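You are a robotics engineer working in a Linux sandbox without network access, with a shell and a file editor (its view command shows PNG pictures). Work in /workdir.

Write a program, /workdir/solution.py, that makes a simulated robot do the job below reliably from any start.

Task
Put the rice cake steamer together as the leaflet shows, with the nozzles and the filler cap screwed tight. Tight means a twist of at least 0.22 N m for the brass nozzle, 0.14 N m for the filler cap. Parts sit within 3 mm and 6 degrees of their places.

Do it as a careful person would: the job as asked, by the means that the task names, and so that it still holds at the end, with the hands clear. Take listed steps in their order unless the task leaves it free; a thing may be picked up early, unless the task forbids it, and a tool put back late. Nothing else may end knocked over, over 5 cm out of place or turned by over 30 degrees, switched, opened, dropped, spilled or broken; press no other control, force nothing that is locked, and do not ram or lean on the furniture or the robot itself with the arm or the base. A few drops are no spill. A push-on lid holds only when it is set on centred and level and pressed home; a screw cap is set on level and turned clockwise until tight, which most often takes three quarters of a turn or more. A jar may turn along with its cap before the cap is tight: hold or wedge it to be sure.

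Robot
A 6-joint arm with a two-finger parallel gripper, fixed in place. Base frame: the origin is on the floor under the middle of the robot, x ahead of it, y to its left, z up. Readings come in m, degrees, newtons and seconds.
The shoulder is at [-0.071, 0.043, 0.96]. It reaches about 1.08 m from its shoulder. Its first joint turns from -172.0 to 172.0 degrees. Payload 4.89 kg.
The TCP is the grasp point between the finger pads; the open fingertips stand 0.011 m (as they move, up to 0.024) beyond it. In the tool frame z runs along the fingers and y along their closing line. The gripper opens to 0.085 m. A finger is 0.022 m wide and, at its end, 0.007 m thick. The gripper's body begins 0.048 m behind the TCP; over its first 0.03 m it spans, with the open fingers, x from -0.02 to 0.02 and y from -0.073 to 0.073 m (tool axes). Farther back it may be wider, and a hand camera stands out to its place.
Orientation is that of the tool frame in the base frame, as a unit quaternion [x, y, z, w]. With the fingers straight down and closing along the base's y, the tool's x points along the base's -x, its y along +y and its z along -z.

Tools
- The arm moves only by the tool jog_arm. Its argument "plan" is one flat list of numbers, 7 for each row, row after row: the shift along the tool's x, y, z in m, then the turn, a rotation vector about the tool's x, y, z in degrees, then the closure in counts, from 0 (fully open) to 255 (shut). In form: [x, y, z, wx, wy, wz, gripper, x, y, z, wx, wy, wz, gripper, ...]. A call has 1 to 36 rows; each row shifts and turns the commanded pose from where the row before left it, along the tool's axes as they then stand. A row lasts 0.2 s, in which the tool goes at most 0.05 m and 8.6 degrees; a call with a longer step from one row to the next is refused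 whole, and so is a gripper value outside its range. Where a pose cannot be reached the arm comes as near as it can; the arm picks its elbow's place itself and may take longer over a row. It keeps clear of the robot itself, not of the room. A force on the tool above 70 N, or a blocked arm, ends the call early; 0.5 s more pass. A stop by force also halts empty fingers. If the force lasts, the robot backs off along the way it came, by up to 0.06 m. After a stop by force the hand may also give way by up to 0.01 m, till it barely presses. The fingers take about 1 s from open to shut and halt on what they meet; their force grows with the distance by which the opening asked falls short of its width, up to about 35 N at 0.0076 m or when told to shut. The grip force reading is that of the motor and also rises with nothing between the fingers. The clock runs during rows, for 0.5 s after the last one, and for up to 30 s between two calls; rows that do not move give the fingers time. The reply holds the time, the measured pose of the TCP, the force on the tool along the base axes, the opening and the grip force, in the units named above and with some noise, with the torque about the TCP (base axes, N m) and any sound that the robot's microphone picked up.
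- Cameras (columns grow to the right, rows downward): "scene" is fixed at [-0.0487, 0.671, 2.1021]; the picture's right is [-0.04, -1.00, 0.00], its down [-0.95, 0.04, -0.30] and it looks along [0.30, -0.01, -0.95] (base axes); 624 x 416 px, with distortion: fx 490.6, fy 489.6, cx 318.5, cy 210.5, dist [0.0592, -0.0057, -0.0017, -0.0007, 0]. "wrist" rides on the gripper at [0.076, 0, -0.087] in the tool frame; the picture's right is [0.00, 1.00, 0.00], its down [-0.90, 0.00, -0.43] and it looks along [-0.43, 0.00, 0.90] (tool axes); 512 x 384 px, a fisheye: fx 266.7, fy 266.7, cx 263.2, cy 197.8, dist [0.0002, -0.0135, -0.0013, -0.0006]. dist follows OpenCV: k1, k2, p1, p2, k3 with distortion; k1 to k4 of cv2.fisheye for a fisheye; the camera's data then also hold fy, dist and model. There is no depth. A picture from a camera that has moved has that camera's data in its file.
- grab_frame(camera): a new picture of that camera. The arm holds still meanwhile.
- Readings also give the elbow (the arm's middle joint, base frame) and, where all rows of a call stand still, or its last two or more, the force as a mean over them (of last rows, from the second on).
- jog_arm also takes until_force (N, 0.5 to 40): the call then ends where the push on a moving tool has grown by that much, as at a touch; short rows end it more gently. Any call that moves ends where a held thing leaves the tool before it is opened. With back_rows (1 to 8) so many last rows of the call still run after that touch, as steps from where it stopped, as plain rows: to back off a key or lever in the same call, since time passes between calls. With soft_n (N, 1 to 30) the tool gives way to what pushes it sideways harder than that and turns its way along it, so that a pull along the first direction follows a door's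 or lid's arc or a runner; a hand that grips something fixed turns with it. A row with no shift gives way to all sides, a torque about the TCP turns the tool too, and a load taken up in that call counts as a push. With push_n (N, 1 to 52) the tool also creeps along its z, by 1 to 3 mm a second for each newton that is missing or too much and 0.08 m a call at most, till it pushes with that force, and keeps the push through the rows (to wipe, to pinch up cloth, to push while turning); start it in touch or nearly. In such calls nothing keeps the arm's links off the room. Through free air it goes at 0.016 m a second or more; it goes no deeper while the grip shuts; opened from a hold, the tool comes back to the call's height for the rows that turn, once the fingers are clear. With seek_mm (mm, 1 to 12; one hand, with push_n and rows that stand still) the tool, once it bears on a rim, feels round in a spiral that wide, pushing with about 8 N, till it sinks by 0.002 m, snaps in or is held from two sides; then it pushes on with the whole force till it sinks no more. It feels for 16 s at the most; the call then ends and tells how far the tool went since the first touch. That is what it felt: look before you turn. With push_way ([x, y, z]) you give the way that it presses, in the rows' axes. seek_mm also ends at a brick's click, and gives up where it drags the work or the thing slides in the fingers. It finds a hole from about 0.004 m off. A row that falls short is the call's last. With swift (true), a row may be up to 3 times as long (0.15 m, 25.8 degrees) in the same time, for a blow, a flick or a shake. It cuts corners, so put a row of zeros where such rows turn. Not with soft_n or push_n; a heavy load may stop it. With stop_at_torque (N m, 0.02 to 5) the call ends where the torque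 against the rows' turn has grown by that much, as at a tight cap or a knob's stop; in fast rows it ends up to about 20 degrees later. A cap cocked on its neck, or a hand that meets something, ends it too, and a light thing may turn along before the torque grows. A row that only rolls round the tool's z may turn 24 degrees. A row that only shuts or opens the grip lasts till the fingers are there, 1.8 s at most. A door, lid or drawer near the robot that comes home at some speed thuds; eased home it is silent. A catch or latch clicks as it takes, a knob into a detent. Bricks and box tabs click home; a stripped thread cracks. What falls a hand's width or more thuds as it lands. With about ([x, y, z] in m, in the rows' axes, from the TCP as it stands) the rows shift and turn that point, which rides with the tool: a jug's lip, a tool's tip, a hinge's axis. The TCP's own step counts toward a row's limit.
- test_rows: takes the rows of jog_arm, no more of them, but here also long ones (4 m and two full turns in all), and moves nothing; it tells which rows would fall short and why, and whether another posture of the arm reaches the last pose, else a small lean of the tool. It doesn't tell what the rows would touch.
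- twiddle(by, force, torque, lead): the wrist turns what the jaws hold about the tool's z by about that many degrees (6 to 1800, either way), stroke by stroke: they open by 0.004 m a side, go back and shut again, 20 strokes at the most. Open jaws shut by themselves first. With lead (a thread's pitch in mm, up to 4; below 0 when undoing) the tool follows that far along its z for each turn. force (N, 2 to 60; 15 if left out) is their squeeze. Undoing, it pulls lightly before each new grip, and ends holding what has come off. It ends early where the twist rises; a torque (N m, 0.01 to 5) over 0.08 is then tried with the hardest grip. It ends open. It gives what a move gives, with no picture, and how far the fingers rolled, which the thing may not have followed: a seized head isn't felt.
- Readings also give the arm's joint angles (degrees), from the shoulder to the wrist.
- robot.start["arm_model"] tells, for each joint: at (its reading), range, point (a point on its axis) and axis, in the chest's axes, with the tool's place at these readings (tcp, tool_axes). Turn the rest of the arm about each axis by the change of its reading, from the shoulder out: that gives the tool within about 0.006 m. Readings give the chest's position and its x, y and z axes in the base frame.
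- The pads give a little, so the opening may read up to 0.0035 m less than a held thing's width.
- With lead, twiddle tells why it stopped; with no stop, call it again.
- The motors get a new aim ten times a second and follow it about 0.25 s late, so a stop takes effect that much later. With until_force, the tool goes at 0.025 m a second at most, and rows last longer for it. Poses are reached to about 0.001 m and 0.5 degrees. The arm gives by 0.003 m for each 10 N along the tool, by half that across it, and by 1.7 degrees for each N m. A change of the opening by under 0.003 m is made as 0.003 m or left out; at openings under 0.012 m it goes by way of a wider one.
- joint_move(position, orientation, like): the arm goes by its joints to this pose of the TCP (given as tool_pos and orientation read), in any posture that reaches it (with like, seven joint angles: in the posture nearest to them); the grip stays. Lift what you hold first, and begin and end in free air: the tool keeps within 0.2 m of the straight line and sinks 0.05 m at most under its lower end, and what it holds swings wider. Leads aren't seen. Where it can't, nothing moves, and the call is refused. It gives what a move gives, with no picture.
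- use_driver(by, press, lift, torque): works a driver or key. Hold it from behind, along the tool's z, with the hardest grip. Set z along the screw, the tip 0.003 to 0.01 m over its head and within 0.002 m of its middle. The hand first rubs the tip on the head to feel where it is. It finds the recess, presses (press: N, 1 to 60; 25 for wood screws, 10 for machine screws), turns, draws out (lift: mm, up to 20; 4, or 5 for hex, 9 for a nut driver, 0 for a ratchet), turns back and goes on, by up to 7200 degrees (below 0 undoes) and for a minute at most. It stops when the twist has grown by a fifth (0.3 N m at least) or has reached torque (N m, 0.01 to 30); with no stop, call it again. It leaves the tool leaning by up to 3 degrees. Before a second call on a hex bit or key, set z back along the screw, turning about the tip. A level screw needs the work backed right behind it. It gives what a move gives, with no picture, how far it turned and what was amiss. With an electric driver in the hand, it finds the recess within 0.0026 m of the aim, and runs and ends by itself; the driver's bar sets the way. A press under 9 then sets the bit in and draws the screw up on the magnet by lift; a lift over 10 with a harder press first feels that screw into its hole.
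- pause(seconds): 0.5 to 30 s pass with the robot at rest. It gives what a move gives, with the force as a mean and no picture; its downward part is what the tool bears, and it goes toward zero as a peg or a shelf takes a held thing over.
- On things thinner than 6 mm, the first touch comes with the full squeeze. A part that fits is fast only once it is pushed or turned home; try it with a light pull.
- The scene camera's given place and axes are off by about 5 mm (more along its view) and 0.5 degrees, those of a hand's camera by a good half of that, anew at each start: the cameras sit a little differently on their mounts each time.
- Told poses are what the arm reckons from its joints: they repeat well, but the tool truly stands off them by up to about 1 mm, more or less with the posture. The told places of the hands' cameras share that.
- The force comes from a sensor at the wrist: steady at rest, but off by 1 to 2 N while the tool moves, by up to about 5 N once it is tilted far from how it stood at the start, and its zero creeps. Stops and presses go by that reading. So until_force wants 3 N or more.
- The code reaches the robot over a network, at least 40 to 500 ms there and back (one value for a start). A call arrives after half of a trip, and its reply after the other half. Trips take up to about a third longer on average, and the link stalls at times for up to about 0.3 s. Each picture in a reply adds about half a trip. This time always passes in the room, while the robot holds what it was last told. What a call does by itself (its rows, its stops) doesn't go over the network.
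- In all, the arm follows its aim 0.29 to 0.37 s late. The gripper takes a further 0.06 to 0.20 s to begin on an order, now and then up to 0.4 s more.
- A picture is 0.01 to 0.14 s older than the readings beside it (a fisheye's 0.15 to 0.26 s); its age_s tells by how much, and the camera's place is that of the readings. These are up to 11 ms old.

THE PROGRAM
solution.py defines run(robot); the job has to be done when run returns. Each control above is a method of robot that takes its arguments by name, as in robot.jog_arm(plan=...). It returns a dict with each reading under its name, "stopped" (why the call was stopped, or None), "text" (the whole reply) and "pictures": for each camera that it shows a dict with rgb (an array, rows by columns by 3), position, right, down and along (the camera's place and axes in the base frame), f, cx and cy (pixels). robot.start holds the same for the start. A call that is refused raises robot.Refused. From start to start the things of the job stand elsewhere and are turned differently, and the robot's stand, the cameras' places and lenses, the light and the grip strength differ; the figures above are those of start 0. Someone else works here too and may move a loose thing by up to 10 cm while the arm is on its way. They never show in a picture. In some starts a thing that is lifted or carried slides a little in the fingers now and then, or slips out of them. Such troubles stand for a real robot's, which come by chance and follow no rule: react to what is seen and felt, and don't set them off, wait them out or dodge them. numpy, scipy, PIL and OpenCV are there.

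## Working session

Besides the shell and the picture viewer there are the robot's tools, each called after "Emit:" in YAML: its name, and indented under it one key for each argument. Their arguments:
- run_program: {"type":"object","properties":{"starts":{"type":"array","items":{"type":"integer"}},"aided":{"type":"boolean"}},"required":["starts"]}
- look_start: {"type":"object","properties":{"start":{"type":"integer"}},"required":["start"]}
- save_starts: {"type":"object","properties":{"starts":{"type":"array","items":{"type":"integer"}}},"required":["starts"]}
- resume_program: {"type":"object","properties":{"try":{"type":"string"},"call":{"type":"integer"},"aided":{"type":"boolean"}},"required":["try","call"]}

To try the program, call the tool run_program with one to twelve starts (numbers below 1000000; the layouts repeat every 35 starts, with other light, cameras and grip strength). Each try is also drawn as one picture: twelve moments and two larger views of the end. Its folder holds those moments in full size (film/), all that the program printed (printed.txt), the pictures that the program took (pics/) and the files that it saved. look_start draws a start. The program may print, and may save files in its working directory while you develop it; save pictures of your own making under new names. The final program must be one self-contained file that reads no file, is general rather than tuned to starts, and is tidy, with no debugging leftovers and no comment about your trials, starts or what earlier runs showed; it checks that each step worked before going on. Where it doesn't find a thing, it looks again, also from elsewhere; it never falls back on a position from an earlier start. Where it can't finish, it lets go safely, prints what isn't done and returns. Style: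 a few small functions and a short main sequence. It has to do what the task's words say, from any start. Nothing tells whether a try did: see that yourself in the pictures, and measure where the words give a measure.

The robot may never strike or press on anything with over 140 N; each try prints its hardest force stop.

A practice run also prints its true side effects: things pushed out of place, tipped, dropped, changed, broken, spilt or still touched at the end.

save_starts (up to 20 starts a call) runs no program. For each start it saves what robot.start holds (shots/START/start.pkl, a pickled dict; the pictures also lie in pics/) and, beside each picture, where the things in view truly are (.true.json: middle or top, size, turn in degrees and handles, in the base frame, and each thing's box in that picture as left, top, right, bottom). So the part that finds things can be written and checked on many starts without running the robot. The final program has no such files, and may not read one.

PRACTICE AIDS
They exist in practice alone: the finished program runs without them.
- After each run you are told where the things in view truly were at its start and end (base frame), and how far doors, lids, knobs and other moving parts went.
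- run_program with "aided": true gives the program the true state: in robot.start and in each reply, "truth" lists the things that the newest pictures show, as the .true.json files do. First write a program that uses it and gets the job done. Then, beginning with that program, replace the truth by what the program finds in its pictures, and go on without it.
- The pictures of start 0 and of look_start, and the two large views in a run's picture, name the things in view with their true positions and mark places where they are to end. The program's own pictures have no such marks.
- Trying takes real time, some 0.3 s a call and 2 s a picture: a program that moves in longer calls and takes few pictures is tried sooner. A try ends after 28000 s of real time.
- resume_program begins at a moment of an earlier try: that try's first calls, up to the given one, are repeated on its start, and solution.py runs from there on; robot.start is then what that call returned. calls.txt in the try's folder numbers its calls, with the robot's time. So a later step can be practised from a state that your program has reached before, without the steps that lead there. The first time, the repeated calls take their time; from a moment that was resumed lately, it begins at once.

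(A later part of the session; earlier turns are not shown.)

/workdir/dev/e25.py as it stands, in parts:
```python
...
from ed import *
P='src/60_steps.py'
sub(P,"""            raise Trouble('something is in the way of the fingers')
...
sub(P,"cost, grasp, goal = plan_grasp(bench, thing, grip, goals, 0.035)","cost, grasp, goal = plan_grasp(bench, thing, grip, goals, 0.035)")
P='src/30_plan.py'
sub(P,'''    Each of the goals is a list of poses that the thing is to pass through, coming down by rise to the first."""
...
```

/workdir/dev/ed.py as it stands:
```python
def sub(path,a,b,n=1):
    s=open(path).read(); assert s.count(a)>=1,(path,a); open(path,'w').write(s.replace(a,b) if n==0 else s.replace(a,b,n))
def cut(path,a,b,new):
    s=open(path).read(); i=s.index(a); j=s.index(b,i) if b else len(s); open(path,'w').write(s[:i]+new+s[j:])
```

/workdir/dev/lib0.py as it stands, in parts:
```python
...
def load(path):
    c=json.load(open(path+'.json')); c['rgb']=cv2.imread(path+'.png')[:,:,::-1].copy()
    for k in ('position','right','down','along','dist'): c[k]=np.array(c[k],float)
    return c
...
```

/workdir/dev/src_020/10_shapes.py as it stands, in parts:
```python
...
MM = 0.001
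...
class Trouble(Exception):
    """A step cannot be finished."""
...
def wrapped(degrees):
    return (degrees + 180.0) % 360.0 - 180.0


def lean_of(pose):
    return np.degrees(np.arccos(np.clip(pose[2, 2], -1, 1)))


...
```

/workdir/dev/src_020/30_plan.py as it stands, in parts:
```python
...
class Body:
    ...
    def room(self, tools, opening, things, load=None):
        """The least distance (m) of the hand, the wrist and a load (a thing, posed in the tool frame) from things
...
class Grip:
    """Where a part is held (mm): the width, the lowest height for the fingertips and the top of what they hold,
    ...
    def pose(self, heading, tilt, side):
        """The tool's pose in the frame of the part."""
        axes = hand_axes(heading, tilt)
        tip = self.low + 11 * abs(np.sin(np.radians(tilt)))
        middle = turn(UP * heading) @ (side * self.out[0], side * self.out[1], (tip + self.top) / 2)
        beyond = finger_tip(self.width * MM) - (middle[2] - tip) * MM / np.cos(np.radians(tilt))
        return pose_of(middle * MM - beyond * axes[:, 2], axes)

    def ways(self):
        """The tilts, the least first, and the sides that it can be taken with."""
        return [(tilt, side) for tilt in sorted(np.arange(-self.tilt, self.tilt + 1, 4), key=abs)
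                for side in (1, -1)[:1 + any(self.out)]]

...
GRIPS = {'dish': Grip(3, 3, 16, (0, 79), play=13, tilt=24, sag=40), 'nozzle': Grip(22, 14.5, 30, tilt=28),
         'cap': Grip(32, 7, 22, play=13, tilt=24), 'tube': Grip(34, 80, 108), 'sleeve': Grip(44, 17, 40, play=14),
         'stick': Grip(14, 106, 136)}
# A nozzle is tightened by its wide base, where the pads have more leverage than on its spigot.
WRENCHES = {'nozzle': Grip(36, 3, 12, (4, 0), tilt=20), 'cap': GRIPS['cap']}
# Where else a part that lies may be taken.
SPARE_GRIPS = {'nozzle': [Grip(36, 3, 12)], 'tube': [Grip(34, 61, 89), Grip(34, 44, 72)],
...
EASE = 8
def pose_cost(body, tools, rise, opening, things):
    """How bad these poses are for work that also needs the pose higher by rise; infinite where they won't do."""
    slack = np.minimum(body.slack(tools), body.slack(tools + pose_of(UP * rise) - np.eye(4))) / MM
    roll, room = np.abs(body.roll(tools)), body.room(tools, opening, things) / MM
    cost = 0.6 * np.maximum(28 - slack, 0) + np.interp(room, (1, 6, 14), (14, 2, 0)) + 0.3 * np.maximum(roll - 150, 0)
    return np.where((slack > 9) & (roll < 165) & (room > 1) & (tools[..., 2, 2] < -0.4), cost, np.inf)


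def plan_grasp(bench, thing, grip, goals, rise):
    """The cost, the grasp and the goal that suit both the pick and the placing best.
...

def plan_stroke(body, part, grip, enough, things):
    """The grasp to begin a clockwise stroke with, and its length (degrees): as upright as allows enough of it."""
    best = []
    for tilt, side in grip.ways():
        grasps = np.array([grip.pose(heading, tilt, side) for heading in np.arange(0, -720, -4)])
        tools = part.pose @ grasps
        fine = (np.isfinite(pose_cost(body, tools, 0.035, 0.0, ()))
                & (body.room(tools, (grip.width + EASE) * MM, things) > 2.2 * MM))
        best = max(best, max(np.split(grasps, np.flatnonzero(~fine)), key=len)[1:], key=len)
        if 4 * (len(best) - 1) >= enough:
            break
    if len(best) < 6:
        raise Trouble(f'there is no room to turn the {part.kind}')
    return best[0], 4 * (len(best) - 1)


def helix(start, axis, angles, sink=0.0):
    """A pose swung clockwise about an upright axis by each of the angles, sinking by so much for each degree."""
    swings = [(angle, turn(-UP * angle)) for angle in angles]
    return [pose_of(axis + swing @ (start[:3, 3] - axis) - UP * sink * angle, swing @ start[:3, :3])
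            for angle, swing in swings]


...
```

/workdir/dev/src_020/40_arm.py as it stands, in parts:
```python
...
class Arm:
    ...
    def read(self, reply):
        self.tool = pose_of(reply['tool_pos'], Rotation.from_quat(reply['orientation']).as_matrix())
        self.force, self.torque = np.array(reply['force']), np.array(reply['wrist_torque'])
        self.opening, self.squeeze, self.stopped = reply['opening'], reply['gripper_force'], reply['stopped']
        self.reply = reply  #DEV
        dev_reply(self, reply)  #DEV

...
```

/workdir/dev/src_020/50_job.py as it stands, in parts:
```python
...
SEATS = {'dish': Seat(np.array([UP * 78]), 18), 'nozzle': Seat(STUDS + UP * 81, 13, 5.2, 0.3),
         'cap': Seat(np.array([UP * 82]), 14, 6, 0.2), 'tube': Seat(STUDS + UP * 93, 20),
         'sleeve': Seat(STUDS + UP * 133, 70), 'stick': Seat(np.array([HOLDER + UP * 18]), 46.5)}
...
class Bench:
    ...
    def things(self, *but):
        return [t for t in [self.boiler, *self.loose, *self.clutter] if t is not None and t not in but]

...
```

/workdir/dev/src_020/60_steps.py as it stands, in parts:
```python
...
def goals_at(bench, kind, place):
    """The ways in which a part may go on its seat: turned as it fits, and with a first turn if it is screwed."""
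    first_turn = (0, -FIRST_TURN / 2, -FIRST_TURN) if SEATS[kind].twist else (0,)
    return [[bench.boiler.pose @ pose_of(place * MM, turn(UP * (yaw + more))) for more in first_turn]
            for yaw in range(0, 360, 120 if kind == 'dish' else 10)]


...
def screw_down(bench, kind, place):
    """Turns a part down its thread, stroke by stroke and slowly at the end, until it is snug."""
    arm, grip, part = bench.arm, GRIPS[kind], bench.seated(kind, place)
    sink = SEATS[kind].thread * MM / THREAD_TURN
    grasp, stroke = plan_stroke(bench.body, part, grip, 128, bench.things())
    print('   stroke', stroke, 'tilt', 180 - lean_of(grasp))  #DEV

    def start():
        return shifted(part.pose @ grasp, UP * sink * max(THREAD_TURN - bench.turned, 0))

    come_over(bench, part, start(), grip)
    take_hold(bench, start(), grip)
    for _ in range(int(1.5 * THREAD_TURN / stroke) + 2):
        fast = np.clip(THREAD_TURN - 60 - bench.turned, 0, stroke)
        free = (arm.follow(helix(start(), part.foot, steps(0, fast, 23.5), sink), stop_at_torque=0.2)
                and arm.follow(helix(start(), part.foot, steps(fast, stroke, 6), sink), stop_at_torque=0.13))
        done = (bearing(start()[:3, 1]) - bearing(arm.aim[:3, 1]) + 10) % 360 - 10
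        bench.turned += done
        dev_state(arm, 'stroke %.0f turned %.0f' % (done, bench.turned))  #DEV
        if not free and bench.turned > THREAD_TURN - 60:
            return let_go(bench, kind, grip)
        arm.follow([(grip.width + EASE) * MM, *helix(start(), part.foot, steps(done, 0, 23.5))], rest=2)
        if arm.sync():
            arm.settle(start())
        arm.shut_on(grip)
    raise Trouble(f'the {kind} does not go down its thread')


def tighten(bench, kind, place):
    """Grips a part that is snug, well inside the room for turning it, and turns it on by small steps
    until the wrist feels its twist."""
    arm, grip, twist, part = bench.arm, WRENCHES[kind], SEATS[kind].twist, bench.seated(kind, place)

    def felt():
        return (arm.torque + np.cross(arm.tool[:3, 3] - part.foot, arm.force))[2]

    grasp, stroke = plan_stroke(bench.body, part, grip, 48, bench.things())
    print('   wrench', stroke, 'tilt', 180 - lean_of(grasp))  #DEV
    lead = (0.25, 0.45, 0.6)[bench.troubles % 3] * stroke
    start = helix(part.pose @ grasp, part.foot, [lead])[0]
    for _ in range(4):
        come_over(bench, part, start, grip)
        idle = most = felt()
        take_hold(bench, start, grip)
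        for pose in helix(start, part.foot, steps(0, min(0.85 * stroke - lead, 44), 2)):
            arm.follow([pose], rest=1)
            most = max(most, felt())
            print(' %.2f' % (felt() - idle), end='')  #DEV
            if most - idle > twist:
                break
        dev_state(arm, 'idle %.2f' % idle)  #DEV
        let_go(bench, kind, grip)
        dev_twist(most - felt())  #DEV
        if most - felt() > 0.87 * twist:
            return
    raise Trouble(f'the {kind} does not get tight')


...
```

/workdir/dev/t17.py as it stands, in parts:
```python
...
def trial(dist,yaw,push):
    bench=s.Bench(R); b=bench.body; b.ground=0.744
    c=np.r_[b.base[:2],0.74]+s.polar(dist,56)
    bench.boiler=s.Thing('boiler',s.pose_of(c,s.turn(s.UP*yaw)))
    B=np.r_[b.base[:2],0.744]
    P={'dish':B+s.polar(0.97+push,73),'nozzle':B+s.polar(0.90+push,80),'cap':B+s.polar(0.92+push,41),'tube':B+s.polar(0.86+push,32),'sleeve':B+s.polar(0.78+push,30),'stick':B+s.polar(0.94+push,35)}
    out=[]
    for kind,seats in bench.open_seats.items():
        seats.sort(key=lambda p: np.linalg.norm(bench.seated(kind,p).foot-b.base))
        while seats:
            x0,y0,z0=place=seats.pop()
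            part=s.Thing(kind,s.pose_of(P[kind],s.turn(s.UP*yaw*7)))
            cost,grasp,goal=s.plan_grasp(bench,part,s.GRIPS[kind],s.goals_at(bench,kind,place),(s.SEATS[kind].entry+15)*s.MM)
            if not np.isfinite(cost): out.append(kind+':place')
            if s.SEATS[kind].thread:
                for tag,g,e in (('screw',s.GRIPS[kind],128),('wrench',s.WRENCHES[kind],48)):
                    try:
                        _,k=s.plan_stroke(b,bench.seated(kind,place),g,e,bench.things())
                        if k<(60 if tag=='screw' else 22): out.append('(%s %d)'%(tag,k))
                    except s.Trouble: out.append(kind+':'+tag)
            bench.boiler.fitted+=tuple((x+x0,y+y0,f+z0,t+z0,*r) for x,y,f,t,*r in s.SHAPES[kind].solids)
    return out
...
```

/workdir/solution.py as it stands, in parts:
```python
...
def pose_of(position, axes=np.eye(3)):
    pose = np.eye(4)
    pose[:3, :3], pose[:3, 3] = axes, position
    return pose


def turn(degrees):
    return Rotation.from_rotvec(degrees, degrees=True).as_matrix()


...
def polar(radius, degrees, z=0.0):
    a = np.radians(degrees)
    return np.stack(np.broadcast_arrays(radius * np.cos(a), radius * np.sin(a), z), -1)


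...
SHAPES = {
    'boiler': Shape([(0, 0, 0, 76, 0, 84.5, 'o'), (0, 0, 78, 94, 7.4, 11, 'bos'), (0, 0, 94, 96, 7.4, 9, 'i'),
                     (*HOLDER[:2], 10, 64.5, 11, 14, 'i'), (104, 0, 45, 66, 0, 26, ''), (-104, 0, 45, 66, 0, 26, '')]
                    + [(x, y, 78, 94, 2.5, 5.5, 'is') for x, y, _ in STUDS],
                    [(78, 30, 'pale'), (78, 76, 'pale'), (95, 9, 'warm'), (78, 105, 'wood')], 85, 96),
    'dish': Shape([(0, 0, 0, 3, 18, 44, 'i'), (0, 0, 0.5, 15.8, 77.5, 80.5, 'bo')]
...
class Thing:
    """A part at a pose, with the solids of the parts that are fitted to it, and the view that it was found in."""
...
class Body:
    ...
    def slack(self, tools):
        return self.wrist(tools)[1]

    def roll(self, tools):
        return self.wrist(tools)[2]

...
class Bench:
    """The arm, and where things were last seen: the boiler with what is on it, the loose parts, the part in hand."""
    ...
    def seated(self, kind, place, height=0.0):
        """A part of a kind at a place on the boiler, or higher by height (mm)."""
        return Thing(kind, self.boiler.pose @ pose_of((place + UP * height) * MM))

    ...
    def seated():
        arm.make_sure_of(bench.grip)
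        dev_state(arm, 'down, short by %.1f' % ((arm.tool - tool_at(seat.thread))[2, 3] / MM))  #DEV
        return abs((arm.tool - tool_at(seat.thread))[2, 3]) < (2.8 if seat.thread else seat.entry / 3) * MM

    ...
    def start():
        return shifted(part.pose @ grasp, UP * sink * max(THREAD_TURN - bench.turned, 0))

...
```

```bash
cd /workdir && cat > dev/e26.py <<'E'
import sys; sys.path.insert(0,'dev')
from ed import *
P='src/30_plan.py'
sub(P,"'stick': Grip(14, 106, 136)}","'stick': Grip(14, 106, 136, tilt=60)}")
sub(P,"""WRENCHES = {'nozzle': Grip(36, 3, 12, (4, 0), tilt=20), 'cap': GRIPS['cap']}""",
"""WRENCHES = {'nozzle': [Grip(36, 3, 12, (4, 0), tilt=16), Grip(36, 2.5, 12, tilt=32)], 'cap': [GRIPS['cap']]}""")
cut(P,"def plan_stroke","def helix",'''def plan_stroke(body, part, grips, enough, things):
    """The grasp to begin a clockwise stroke with, and its length (degrees): as upright as allows enough of it."""
    best = []
    for grip, tilt, side in [(grip, *way) for grip in grips for way in grip.ways()]:
        grasps = np.array([grip.pose(heading, tilt, side) for heading in np.arange(0, -720, -4)])
        tools = part.pose @ grasps
        fine = (np.isfinite(pose_cost(body, tools, 0.035, 0.0, ()))
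                & (body.room(tools, (grip.width + EASE) * MM, things) > 2.2 * MM))
        best = max(best, max(np.split(grasps, np.flatnonzero(~fine)), key=len)[1:], key=len)
        if 4 * (len(best) - 1) >= enough:
            break
    if len(best) < 6:
        raise Trouble(f'there is no room to turn the {part.kind}')
    return best[0], 4 * (len(best) - 1)


''')
P='src/60_steps.py'
sub(P,"plan_stroke(bench.body, part, grip, 128, bench.things())","plan_stroke(bench.body, part, [grip], 128, bench.things())")
sub(P,"arm, grip, twist, part = bench.arm, WRENCHES[kind], SEATS","arm, grip, twist, part = bench.arm, WRENCHES[kind][0], SEATS")
sub(P,"plan_stroke(bench.body, part, grip, 48, bench.things())","plan_stroke(bench.body, part, WRENCHES[kind], 48, bench.things())")
E
python3 dev/e26.py && python3 dev/build.py && sed -i "s/('screw',s.GRIPS\[kind\],128)/('screw',[s.GRIPS[kind]],128)/; s/_,k=s.plan_stroke/gr,k=s.plan_stroke/; s/if k<(60 if tag=='screw' else 22): out.append('(%s %d)'%(tag,k))/if k<(60 if tag=='screw' else 48): out.append('(%s %d t%.0f)'%(tag,k,180-s.lean_of(gr)))/; s/if not np.isfinite(cost): out.append(kind+':place')/out+=[kind+':place'] if not np.isfinite(cost) else ['(%s t%.0f c%.0f)'%(kind,180-s.lean_of(grasp),cost)]*(cost>30)/" dev/t17.py && time (python3 dev/t17.py "[(0.90,0.0),(0.93,0.03)]" 25 > /tmp/a.txt & python3 dev/t17.py "[(0.915,0.02),(0.95,0.05)]" 25 > /tmp/b.txt; wait); cat /tmp/a.txt /tmp/b.txt
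```

```text
Traceback (most recent call last):
  File "/workdir/dev/t17.py", line 30, in <module>
    o=trial(dist,yaw,push)
  File "/workdir/dev/t17.py", line 19, in trial
    out+=[kind+':place'] if not np.isfinite(cost) else ['(%s t%.0f c%.0f)'%(kind,180-s.lean_of(grasp),cost)]*(cost>30)
                                                       ~~~~~~~~~~~~~~~~~~~~~~~~~~~~~~~~~~~~~~~~~~~~~~~~~~~~~^^~~~~~~~~
TypeError: can't multiply sequence by non-int of type 'numpy.bool'
Traceback (most recent call last):
  File "/workdir/dev/t17.py", line 30, in <module>
    o=trial(dist,yaw,push)
  File "/workdir/dev/t17.py", line 19, in trial
    out+=[kind+':place'] if not np.isfinite(cost) else ['(%s t%.0f c%.0f)'%(kind,180-s.lean_of(grasp),cost)]*(cost>30)
                                                       ~~~~~~~~~~~~~~~~~~~~~~~~~~~~~~~~~~~~~~~~~~~~~~~~~~~~~^^~~~~~~~~
TypeError: can't multiply sequence by non-int of type 'numpy.bool'

real	0m0.929s
user	0m1.446s
sys	0m0.123s
```

```bash
cd /workdir && sed -i "s/\*(cost>30)/*int(cost>30)/" dev/t17.py && time (python3 dev/t17.py "[(0.90,0.0),(0.93,0.03)]" 25 > /tmp/a.txt & python3 dev/t17.py "[(0.915,0.02),(0.95,0.05)]" 25 > /tmp/b.txt; wait); cat /tmp/a.txt /tmp/b.txt
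```

```text
0.9 0.0 0 (wrench 28 t12)
0.9 0.0 25 (wrench 44 t32) (wrench 44 t32)
0.9 0.0 50 (wrench 28 t16)
0.9 0.0 125 (wrench 32 t32)
0.9 0.0 150 (wrench 40 t32)
0.9 0.0 175 (wrench 24 t4)
0.9 0.0 250 (wrench 36 t32) stick:place
0.9 0.0 275 (wrench 36 t32) stick:place
0.9 0.0 300 stick:place
done 0.9
0.93 0.03 0 nozzle:wrench
0.93 0.03 25 (wrench 32 t32) (wrench 32 t32)
0.93 0.03 50 nozzle:wrench
0.93 0.03 75 (wrench 24 t12)
0.93 0.03 100 (wrench 20 t12)
0.93 0.03 125 (wrench 44 t32) (wrench 20 t32)
0.93 0.03 150 (wrench 36 t32) (wrench 28 t32)
0.93 0.03 175 nozzle:wrench
0.93 0.03 200 (wrench 36 t12)
0.93 0.03 225 nozzle:wrench (stick t60 c33)
0.93 0.03 250 (wrench 44 t32) (wrench 24 t32) stick:place
0.93 0.03 275 (wrench 36 t32) (wrench 28 t32) stick:place
0.93 0.03 300 nozzle:wrench stick:place
0.93 0.03 325 (wrench 44 t8)
0.93 0.03 350 nozzle:wrench
done 0.93
0.915 0.02 0 (wrench 24 t32)
0.915 0.02 25 (wrench 40 t32) (wrench 36 t32)
0.915 0.02 50 (wrench 24 t32)
0.915 0.02 100 (wrench 36 t8)
0.915 0.02 125 (wrench 24 t32)
0.915 0.02 150 (wrench 40 t32) (wrench 36 t32)
0.915 0.02 175 (wrench 20 t32)
0.915 0.02 225 (wrench 24 t12)
0.915 0.02 250 (wrench 28 t32) stick:place
0.915 0.02 275 (wrench 44 t32) (wrench 32 t32) stick:place
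0.915 0.02 300 nozzle:wrench stick:place
0.915 0.02 350 nozzle:wrench
done 0.915
0.95 0.05 0 (wrench 40 t32) nozzle:wrench
0.95 0.05 25 (wrench 24 t32) (wrench 20 t32)
0.95 0.05 50 (wrench 36 t32) nozzle:wrench
0.95 0.05 75 nozzle:wrench (wrench 44 t12)
0.95 0.05 100 nozzle:wrench
0.95 0.05 125 (wrench 36 t32) nozzle:wrench
0.95 0.05 150 (wrench 24 t32) (wrench 20 t32)
0.95 0.05 175 (wrench 40 t32) nozzle:wrench
0.95 0.05 200 nozzle:wrench (wrench 36 t12)
0.95 0.05 225 nozzle:wrench stick:place
0.95 0.05 250 (wrench 32 t32) nozzle:wrench stick:place
0.95 0.05 275 (wrench 28 t32) nozzle:wrench stick:place
0.95 0.05 300 (wrench 44 t32) nozzle:wrench stick:place
0.95 0.05 325 (screw 56 t28) (wrench 28 t16) (wrench 28 t12) (stick t40 c33)
0.95 0.05 350 nozzle:wrench
done 0.95
real	1m15.075s
user	2m14.936s
sys	0m0.104s
```

```bash
cd /workdir && cat > dev/t18.py <<'E'
import pickle,glob,json,numpy as np,sys,importlib.util,types,time
sp=importlib.util.spec_from_file_location('s','solution.py'); s=importlib.util.module_from_spec(sp); sys.modules['s']=s; sp.loader.exec_module(s)
st=pickle.load(open('shots/16/start.pkl','rb'))
class R: start=st
s.dev_reply=lambda *a:None
dist,yaw=0.93,0
bench=s.Bench(R); b=bench.body; b.ground=0.744
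print('span',b.span,'aside',b.aside,'link',b.link,'length',b.length)
c=np.r_[b.base[:2],0.74]+s.polar(dist,56)
bench.boiler=s.Thing('boiler',s.pose_of(c,s.turn(s.UP*yaw)))
def add(kind,place):
    x0,y0,z0=place
    bench.boiler.fitted+=tuple((x+x0,y+y0,f+z0,t+z0,*r) for x,y,f,t,*r in s.SHAPES[kind].solids)
add('dish',s.SEATS['dish'].places[0])
place=max(s.SEATS['nozzle'].places,key=lambda p: np.linalg.norm(bench.seated('nozzle',p).foot-b.base))
part=bench.seated('nozzle',place); print(place)
H=np.arange(40,141,8)
print('head   ',*['%4d'%h for h in H])
for grip,tilt,side in [(s.WRENCHES['nozzle'][0],t,-1) for t in (0,8,16)]+[(s.WRENCHES['nozzle'][1],t,1) for t in (16,24,32,40)]:
  for flip in (0,180):
    tools=part.pose@np.array([grip.pose(h+flip,tilt*(1 if not flip else -1),side*(1 if not flip else -1)) for h in H])
    print('t%d f%d'%(tilt,flip))
    print(' slack ',*['%4.0f'%x for x in b.slack(tools+s.pose_of(s.UP*.035)-np.eye(4))*1000])
    print(' roll  ',*['%4.0f'%x for x in b.roll(tools)])
    print(' room  ',*['%4.1f'%x for x in b.room(tools,0.044,bench.things())*1000])
E
python3 dev/t18.py
```

```text
span 0.8169967670429135 aside 0.13398074000000001 link 0.09999424 length 0.24204912
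[ 0. 54. 81.]
head      40   48   56   64   72   80   88   96  104  112  120  128  136
t0 f0
 slack   -61  -60  -60  -60  -61  -61  -61  -61  -62  -62  -63  -63  -64
 roll   -170 -178  174  166  158  150  142  134  126  118  110  102   94
 room   -3.0 -1.5  0.3  2.4  4.1  4.1  5.4  4.5  4.1  3.6  1.3 -0.6 -2.3
t0 f180
 slack   -61  -60  -60  -60  -61  -61  -61  -61  -62  -62  -63  -63  -64
 roll     10    2   -6  -14  -22  -30  -38  -46  -54  -62  -70  -78  -86
 room   -3.0 -1.5  0.3  2.4  4.1  4.1  5.4  4.5  4.1  3.6  1.3 -0.6 -2.3
t8 f0
 slack   -25  -23  -23  -23  -24  -26  -28  -32  -36  -40  -46  -51  -57
 roll   -170 -178  174  165  157  149  141  132  124  116  108  100   91
 room   -2.9 -1.4  0.4  2.5  4.5  4.6  5.7  5.0  4.5  3.7  1.4 -0.5 -2.2
t8 f180
 slack   -25  -23  -23  -23  -24  -26  -28  -32  -36  -40  -46  -51  -57
 roll     10    2   -6  -15  -23  -31  -39  -48  -56  -64  -72  -80  -89
 room   -2.9 -1.4  0.4  2.5  4.5  4.6  5.7  5.0  4.5  3.7  1.4 -0.5 -2.2
t16 f0
 slack    10   12   14   13   11    8    3   -3  -11  -19  -29  -40  -51
 roll   -170 -178  174  165  157  148  140  132  123  115  106   98   89
 room   -2.7 -1.1  0.8  2.9  4.9  4.9  6.0  5.3  4.9  4.1  1.8 -0.2 -1.9
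t16 f180
 slack    10   12   14   13   11    8    3   -3  -11  -19  -29  -40  -51
 roll     10    2   -6  -15  -23  -32  -40  -48  -57  -65  -74  -82  -91
 room   -2.7 -1.1  0.8  2.9  4.9  4.9  6.0  5.3  4.9  4.1  1.8 -0.2 -1.9
t16 f0
 slack     6    9   10    9    7    4   -0   -6  -13  -22  -31  -41  -51
 roll   -170 -178  174  165  157  149  140  132  123  115  106   98   90
 room   -3.5 -3.5 -2.0 -0.1  2.1  4.6  7.3  5.9  3.3  1.0 -1.1 -2.8 -3.5
t16 f180
 slack     6    9   10    9    7    4   -0   -6  -13  -22  -31  -41  -51
 roll     10    2   -6  -15  -23  -31  -40  -48  -57  -65  -74  -82  -90
 room   -3.5 -3.5 -2.0 -0.1  2.1  4.6  7.3  5.9  3.3  1.0 -1.1 -2.8 -3.5
t24 f0
 slack    38   41   43   43   40   36   29   21   10   -2  -15  -30  -45
 roll   -170 -178  174  165  157  149  140  131  123  114  105   96   87
 room   -2.1 -2.0 -1.0  0.7  2.9  5.3  7.9  6.7  4.1  1.8 -0.2 -1.6 -2.1
t24 f180
 slack    38   41   43   43   40   36   29   21   10   -2  -15  -30  -45
 roll     10    2   -6  -15  -23  -31  -40  -49  -57  -66  -75  -84  -93
 room   -2.1 -2.0 -1.0  0.7  2.9  5.3  7.9  6.7  4.1  1.8 -0.2 -1.6 -2.1
t32 f0
 slack    65   70   73   73   70   64   56   45   32   16   -1  -20  -41
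 roll   -170 -178  174  166  158  149  141  132  123  113  104   94   85
 room   -0.1  0.1  0.9  2.3  4.3  5.8  8.0  6.8  5.1  3.3  1.5  0.4 -0.1
t32 f180
 slack    65   70   73   73   70   64   56   45   32   16   -1  -20  -41
 roll     10    2   -6  -14  -22  -31  -39  -48  -57  -67  -76  -86  -95
 room   -0.1  0.1  0.9  2.3  4.3  5.8  8.0  6.8  5.1  3.3  1.5  0.4 -0.1
t40 f0
 slack    88   94   98   98   94   88   78   66   51   32   12  -12  -37
 roll   -171 -178  174  167  159  151  142  133  123  113  103   92   82
 room    1.6  1.9  2.8  4.1  4.8  5.8  8.0  6.8  5.1  4.8  3.4  2.3  1.7
t40 f180
 slack    88   94   98   98   94   88   78   66   51   32   12  -12  -37
 roll      9    2   -6  -13  -21  -29  -38  -47  -57  -67  -77  -88  -98
 room    1.6  1.9  2.8  4.1  4.8  5.8  8.0  6.8  5.1  4.8  3.4  2.3  1.7
```

```bash
cd /workdir && cat > dev/t19.py <<'E'
import pickle,glob,json,numpy as np,sys,importlib.util,types,time
sp=importlib.util.spec_from_file_location('s','solution.py'); s=importlib.util.module_from_spec(sp); sys.modules['s']=s; sp.loader.exec_module(s)
st=pickle.load(open('shots/16/start.pkl','rb'))
class R: start=st
s.dev_reply=lambda *a:None
def setup(dist,yaw):
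    bench=s.Bench(R); b=bench.body; b.ground=0.744
    c=np.r_[b.base[:2],0.74]+s.polar(dist,56)
    bench.boiler=s.Thing('boiler',s.pose_of(c,s.turn(s.UP*yaw)))
    for kind in list(s.SEATS)[:-1]:
        for x0,y0,z0 in s.SEATS[kind].places:
            bench.boiler.fitted+=tuple((x+x0,y+y0,f+z0,t+z0,*r) for x,y,f,t,*r in s.SHAPES[kind].solids)
    return bench,b
if __name__=='__main__':
  bench,b=setup(0.90,275)
  part=bench.seated('stick',s.SEATS['stick'].places[0]); grip=s.GRIPS['stick']
  H=np.arange(-190,-49,10)+180+130-130
  H=np.arange(130-90,130+91,10)
  print('head   ',*['%4d'%h for h in H])
  for tilt in (-60,-48,-36,-24,24,36,48,60):
    tools=part.pose@np.array([grip.pose(h+180*(tilt<0),tilt,1) for h in H])
    print('t%d'%(tilt))
    print(' slack ',*['%4.0f'%x for x in b.slack(tools+s.pose_of(s.UP*.0615)-np.eye(4))*1000])
    print(' roll  ',*['%4.0f'%x for x in b.roll(tools)])
    print(' room  ',*['%4.0f'%x for x in b.room(tools,0.03,bench.things())*1000])
E
python3 dev/t19.py
```

```text
head      40   50   60   70   80   90  100  110  120  130  140  150  160  170  180  190  200  210  220
t-60
 slack  -151 -105  -66  -34   -8   16   39   60   76   87   91   89   82   69   52   32    6  -30  -75
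 roll    117   99   79   60   45   32   23   15    8    1   -5  -12  -19  -28  -39  -53  -71  -91 -110
 room     -4  -12  -20  -34  -47  -41  -40  -34  -22  -26  -30  -40  -44  -40  -30  -21  -20  -22  -19
t-48
 slack  -142 -105  -70  -40  -13   11   32   50   64   73   77   75   68   56   40   19   -8  -40  -77
 roll    108   94   79   65   51   39   28   19   10    2   -6  -15  -24  -34  -46  -59  -73  -88 -103
 room      1   -6   -5   -4  -15  -24  -28  -24  -20  -30  -30  -35  -34  -35  -30  -22  -20  -20  -20
t-36
 slack  -133 -104  -77  -52  -28   -8   10   25   36   43   46   44   38   28   13   -5  -28  -53  -82
 roll    103   91   78   66   54   43   32   21   12    2   -7  -17  -27  -38  -49  -61  -73  -86  -98
 room      2    0    4    1  -11  -22  -24  -23  -22  -21  -21  -20  -20  -20  -18  -19  -22  -13  -21
t-24
 slack  -123 -104  -85  -67  -50  -35  -22  -12   -4    1    2    1   -4  -11  -22  -35  -51  -69  -88
 roll     99   88   77   66   55   44   33   23   12    2   -8  -18  -29  -39  -50  -61  -72  -83  -94
 room      8   10    5   -4  -14  -25  -25  -25  -14   -9   -9   -7   -7   -7   -5   -5  -12  -18  -17
t24
 slack  -123 -104  -85  -67  -50  -35  -22  -12   -4    1    2    1   -4  -11  -22  -35  -51  -69  -88
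 roll    -81  -92 -103 -114 -125 -136 -147 -157 -168 -178  172  162  151  141  130  119  108   97   86
 room      8   10    5   -4  -13  -18  -17  -18  -11   -5   -5   -7   -7   -7   -5   -5  -12  -18  -17
t36
 slack  -133 -104  -77  -52  -28   -8   10   25   36   43   46   44   38   28   13   -5  -28  -53  -82
 roll    -77  -89 -102 -114 -126 -137 -148 -159 -168 -178  173  163  153  142  131  119  107   94   82
 room      2    0    4    1   -5  -17  -21  -13  -22  -19  -18  -20  -20  -20  -18  -19  -22  -13  -21
t48
 slack  -142 -105  -70  -40  -13   11   32   50   64   73   77   75   68   56   40   19   -8  -40  -77
 roll    -72  -86 -101 -115 -129 -141 -152 -161 -170 -178  174  165  156  146  134  121  107   92   77
 room      1   -6   -5   -4  -15  -24  -27  -24  -20  -22  -30  -35  -34  -35  -30  -22  -20  -20  -20
t60
 slack  -151 -105  -66  -34   -8   16   39   60   76   87   91   89   82   69   52   32    6  -30  -75
 roll    -63  -81 -101 -120 -135 -148 -157 -165 -172 -179  175  168  161  152  141  127  109   89   70
 room     -4  -12  -20  -34  -47  -41  -40  -34  -22  -26  -30  -40  -44  -40  -30  -21  -20  -22  -19
```

```bash
cd /workdir && grep -h "plan stick" runs/019_start157/printed.txt runs/019_start140/printed.txt; cat > dev/t20.py <<'E'
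import sys; sys.path.insert(0,'dev')
from t19 import *
from math import erf
def stick_ok(dist,yaw):
    bench,b=setup(dist,yaw)
    part=s.Thing('stick',s.pose_of(np.r_[b.base[:2],0.744]+s.polar(0.9,35)))
    return np.isfinite(s.plan_grasp(bench,part,s.GRIPS['stick'],s.goals_at(bench,'stick',s.SEATS['stick'].places[0]),0.0615)[0])
def wrench_ok(dist,yaw):
    bench,b=setup(dist,yaw); bench.boiler.fitted=bench.boiler.fitted[:len(s.SHAPES['dish'].solids)]
    try:
        for p in s.SEATS['nozzle'].places: s.plan_stroke(b,bench.seated('nozzle',p),s.WRENCHES['nozzle'],20,bench.things())
    except s.Trouble: return False
    return True
def lim(f,yaw):
    lo,hi=0.78,0.98
    for _ in range(6):
        m=(lo+hi)/2
        if f(m,yaw): lo=m
        else: hi=m
    return lo
tail=lambda d:0.5*(1-erf((d-0.81)/0.055/2**.5))
f,ys=(stick_ok,range(0,360,10)) if sys.argv[1]=='s' else (wrench_ok,range(0,120,8))
L=[lim(f,y) for y in ys]
print(sys.argv[1],*['%d:%.3f'%(s.wrapped(y+130-56),l) for y,l in zip(ys,L)]); print('p',np.mean([tail(l) for l in L]))
E
time (python3 dev/t20.py s & python3 dev/t20.py w; wait)
```

```text
plan stick (756,523) cost 14.6 tilt -32 pick slack 77 roll -91 place slack 36 roll 35
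plan stick (720,544) cost 12.8 tilt -24 pick slack 70 roll -97 place slack 36 roll 36
s 74:0.977 84:0.977 94:0.977 104:0.977 114:0.977 124:0.977 134:0.977 144:0.977 154:0.977 164:0.977 174:0.977 -176:0.977 -166:0.977 -156:0.977 -146:0.977 -136:0.977 -126:0.977 -116:0.977 -106:0.977 -96:0.977 -86:0.977 -76:0.977 -66:0.952 -56:0.902 -46:0.883 -36:0.874 -26:0.864 -16:0.858 -6:0.855 4:0.874 14:0.896 24:0.917 34:0.939 44:0.961 54:0.977 64:0.977
p 0.029882903493839055
w 74:0.924 82:0.936 90:0.946 98:0.955 106:0.952 114:0.942 122:0.930 130:0.914 138:0.914 146:0.930 154:0.949 162:0.955 170:0.939 178:0.921 -174:0.911
p 0.014352593176627293
real	0m45.324s
user	1m18.684s
sys	0m0.123s
```

```bash
cd /workdir && cat > dev/t21.py <<'E'
import sys; sys.argv.append('x')
src=open('dev/t20.py').read().split("f,ys=")[0]
exec(src)
for low in eval(sys.argv[1]):
    s.GRIPS['stick']=s.Grip(14,low,136,tilt=40)
    ys=range(220,340,10)
    L=[lim(stick_ok,y) for y in ys]
    print(low,*['%d:%.3f'%(s.wrapped(y+130-56),l) for y,l in zip(ys,L)], 'p %.4f'%(np.sum([tail(l) for l in L])/36))
E
time (python3 dev/t21.py "106,114" & python3 dev/t21.py "118,121"; wait)
```

```text
106 -66:0.924 -56:0.896 -46:0.883 -36:0.874 -26:0.864 -16:0.858 -6:0.855 4:0.874 14:0.896 24:0.917 34:0.939 44:0.961 p 0.0298
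114 -66:0.942 -56:0.930 -46:0.917 -36:0.902 -26:0.889 -16:0.877 -6:0.874 4:0.886 14:0.896 24:0.917 34:0.942 44:0.961 p 0.0162
118 -66:0.949 -56:0.930 -46:0.917 -36:0.908 -26:0.899 -16:0.889 -6:0.886 4:0.886 14:0.896 24:0.921 34:0.942 44:0.964 p 0.0130
121 -66:0.961 -56:0.949 -46:0.936 -36:0.924 -26:0.914 -16:0.905 -6:0.902 4:0.905 14:0.917 24:0.936 34:0.942 44:0.964 p 0.0068
real	0m22.663s
user	0m44.031s
sys	0m0.104s
```

```bash
cd /workdir && cat > dev/e27.py <<'E'
import sys; sys.path.insert(0,'dev')
from ed import *
P='src/30_plan.py'
sub(P,"'stick': Grip(14, 106, 136, tilt=60)}","'stick': Grip(14, 106, 136)}")
cut(P,"# A nozzle is tightened","# Where else",'''# A nozzle is tightened by its wide base, where the pads have more leverage; by its spigot only for want of room.
WRENCHES = {'nozzle': [Grip(36, 3, 12, (4, 0), tilt=20), Grip(36, 2.5, 12, tilt=32), GRIPS['nozzle']],
            'cap': [GRIPS['cap']]}
# Higher holds, for a hand that has to reach over the tubes.
HIGH_GRIPS = {'stick': [Grip(14, 114, 136), Grip(14, 121, 136)]}
''')
cut(P,"def plan_stroke","def helix",'''def longest_stroke(body, part, grip, enough, things):
    """The grasps, 4 degrees apart, of a free clockwise stroke: as upright as allows enough of it."""
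    best = []
    for tilt, side in grip.ways():
        grasps = np.array([grip.pose(heading, tilt, side) for heading in np.arange(0, -720, -4)])
        tools = part.pose @ grasps
        fine = (np.isfinite(pose_cost(body, tools, 0.035, 0.0, ()))
                & (body.room(tools, (grip.width + EASE) * MM, things) > 2.2 * MM))
        best = max(best, max(np.split(grasps, np.flatnonzero(~fine)), key=len)[1:], key=len)
        if 4 * (len(best) - 1) >= enough:
            break
    return best


def plan_stroke(bench, part, grips, enough):
    """The first of the grips that has room to turn a part, the grasp to begin with and the stroke (degrees)."""
    for grip in grips:
        grasps = longest_stroke(bench.body, part, grip, enough, bench.things())
        if len(grasps) > 5:
            return grip, grasps[0], 4 * (len(grasps) - 1)
    raise Trouble(f'there is no room to turn the {part.kind}')


''')
P='src/60_steps.py'
sub(P,"arm, grip, part = bench.arm, GRIPS[kind], bench.seated(kind, place)","arm, part = bench.arm, bench.seated(kind, place)")
sub(P,"grasp, stroke = plan_stroke(bench.body, part, [grip], 128, bench.things())","grip, grasp, stroke = plan_stroke(bench, part, [GRIPS[kind]], 128)")
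sub(P,"arm, grip, twist, part = bench.arm, WRENCHES[kind][0], SEATS","arm, twist, part = bench.arm, SEATS")
sub(P,"grasp, stroke = plan_stroke(bench.body, part, WRENCHES[kind], 48, bench.things())","grip, grasp, stroke = plan_stroke(bench, part, WRENCHES[kind], 48)")
sub(P,"180 - lean_of(grasp))  #DEV\n    lead","180 - lean_of(grasp), 'grip', WRENCHES[kind].index(grip))  #DEV\n    lead")
E
python3 dev/e27.py; grep -n "def fetch" -A18 src/60_steps.py; grep -h "stroke .* turned 1[01]" runs/01[89]_*/printed.txt runs/020_*/printed.txt | grep "w=2[12].* sq=2[0-3]" | sed 's/.*T=\[//; s/\].*//' | awk '{print $3}' | sort -n | tr '\n' ' '
```

```text
107:def fetch(bench, kind, place):
108-    """Picks up a loose part of a kind, if need be after standing it up or making room.
109-    Gives the pose that it is to take, in the boiler's frame."""
110-    goals, rise = goals_at(bench, kind, place), (SEATS[kind].entry + 15) * MM
111-    for _ in range(6):
112-        parts = search(bench, kind)
113-        plans = [(*plan_grasp(bench, part, GRIPS[kind], goals, rise), part) for part in parts if not part.lying]
114-        cost, grasp, goal, part = min(plans, key=lambda plan: plan[0], default=[np.inf] * 4)
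115-        if cost < np.inf:
116-            dev_plan(bench, cost, grasp, goal, part)  #DEV
117-            pick_up(bench, part, GRIPS[kind], grasp)
118-            return np.linalg.inv(bench.boiler.pose) @ goal
119-        make_way(bench, parts[0])
120-    raise Trouble(f'no {kind} can be taken to its seat')
121-
122-
123-def measure_load(bench, view, enough=0.5):
124-    """Finds how the part sits in the fingers: as it was, unless the picture shows that it has slid down or swung."""
125-    arm = bench.arm
-0.17 -0.13 -0.11 -0.11 -0.09 -0.09 -0.07 -0.07 -0.06 -0.06 -0.04 -0.04 -0.04 -0.04 -0.03 -0.03 -0.03 -0.02 -0.02 -0.01 -0.01 0. 0.01 0.01 0.01 0.02 0.02 0.03 0.03 0.03 0.03 0.04 0.04 0.04 0.04 0.04 0.04 0.04 0.04 0.04 0.05 0.05 0.06 0.06 0.07 
```

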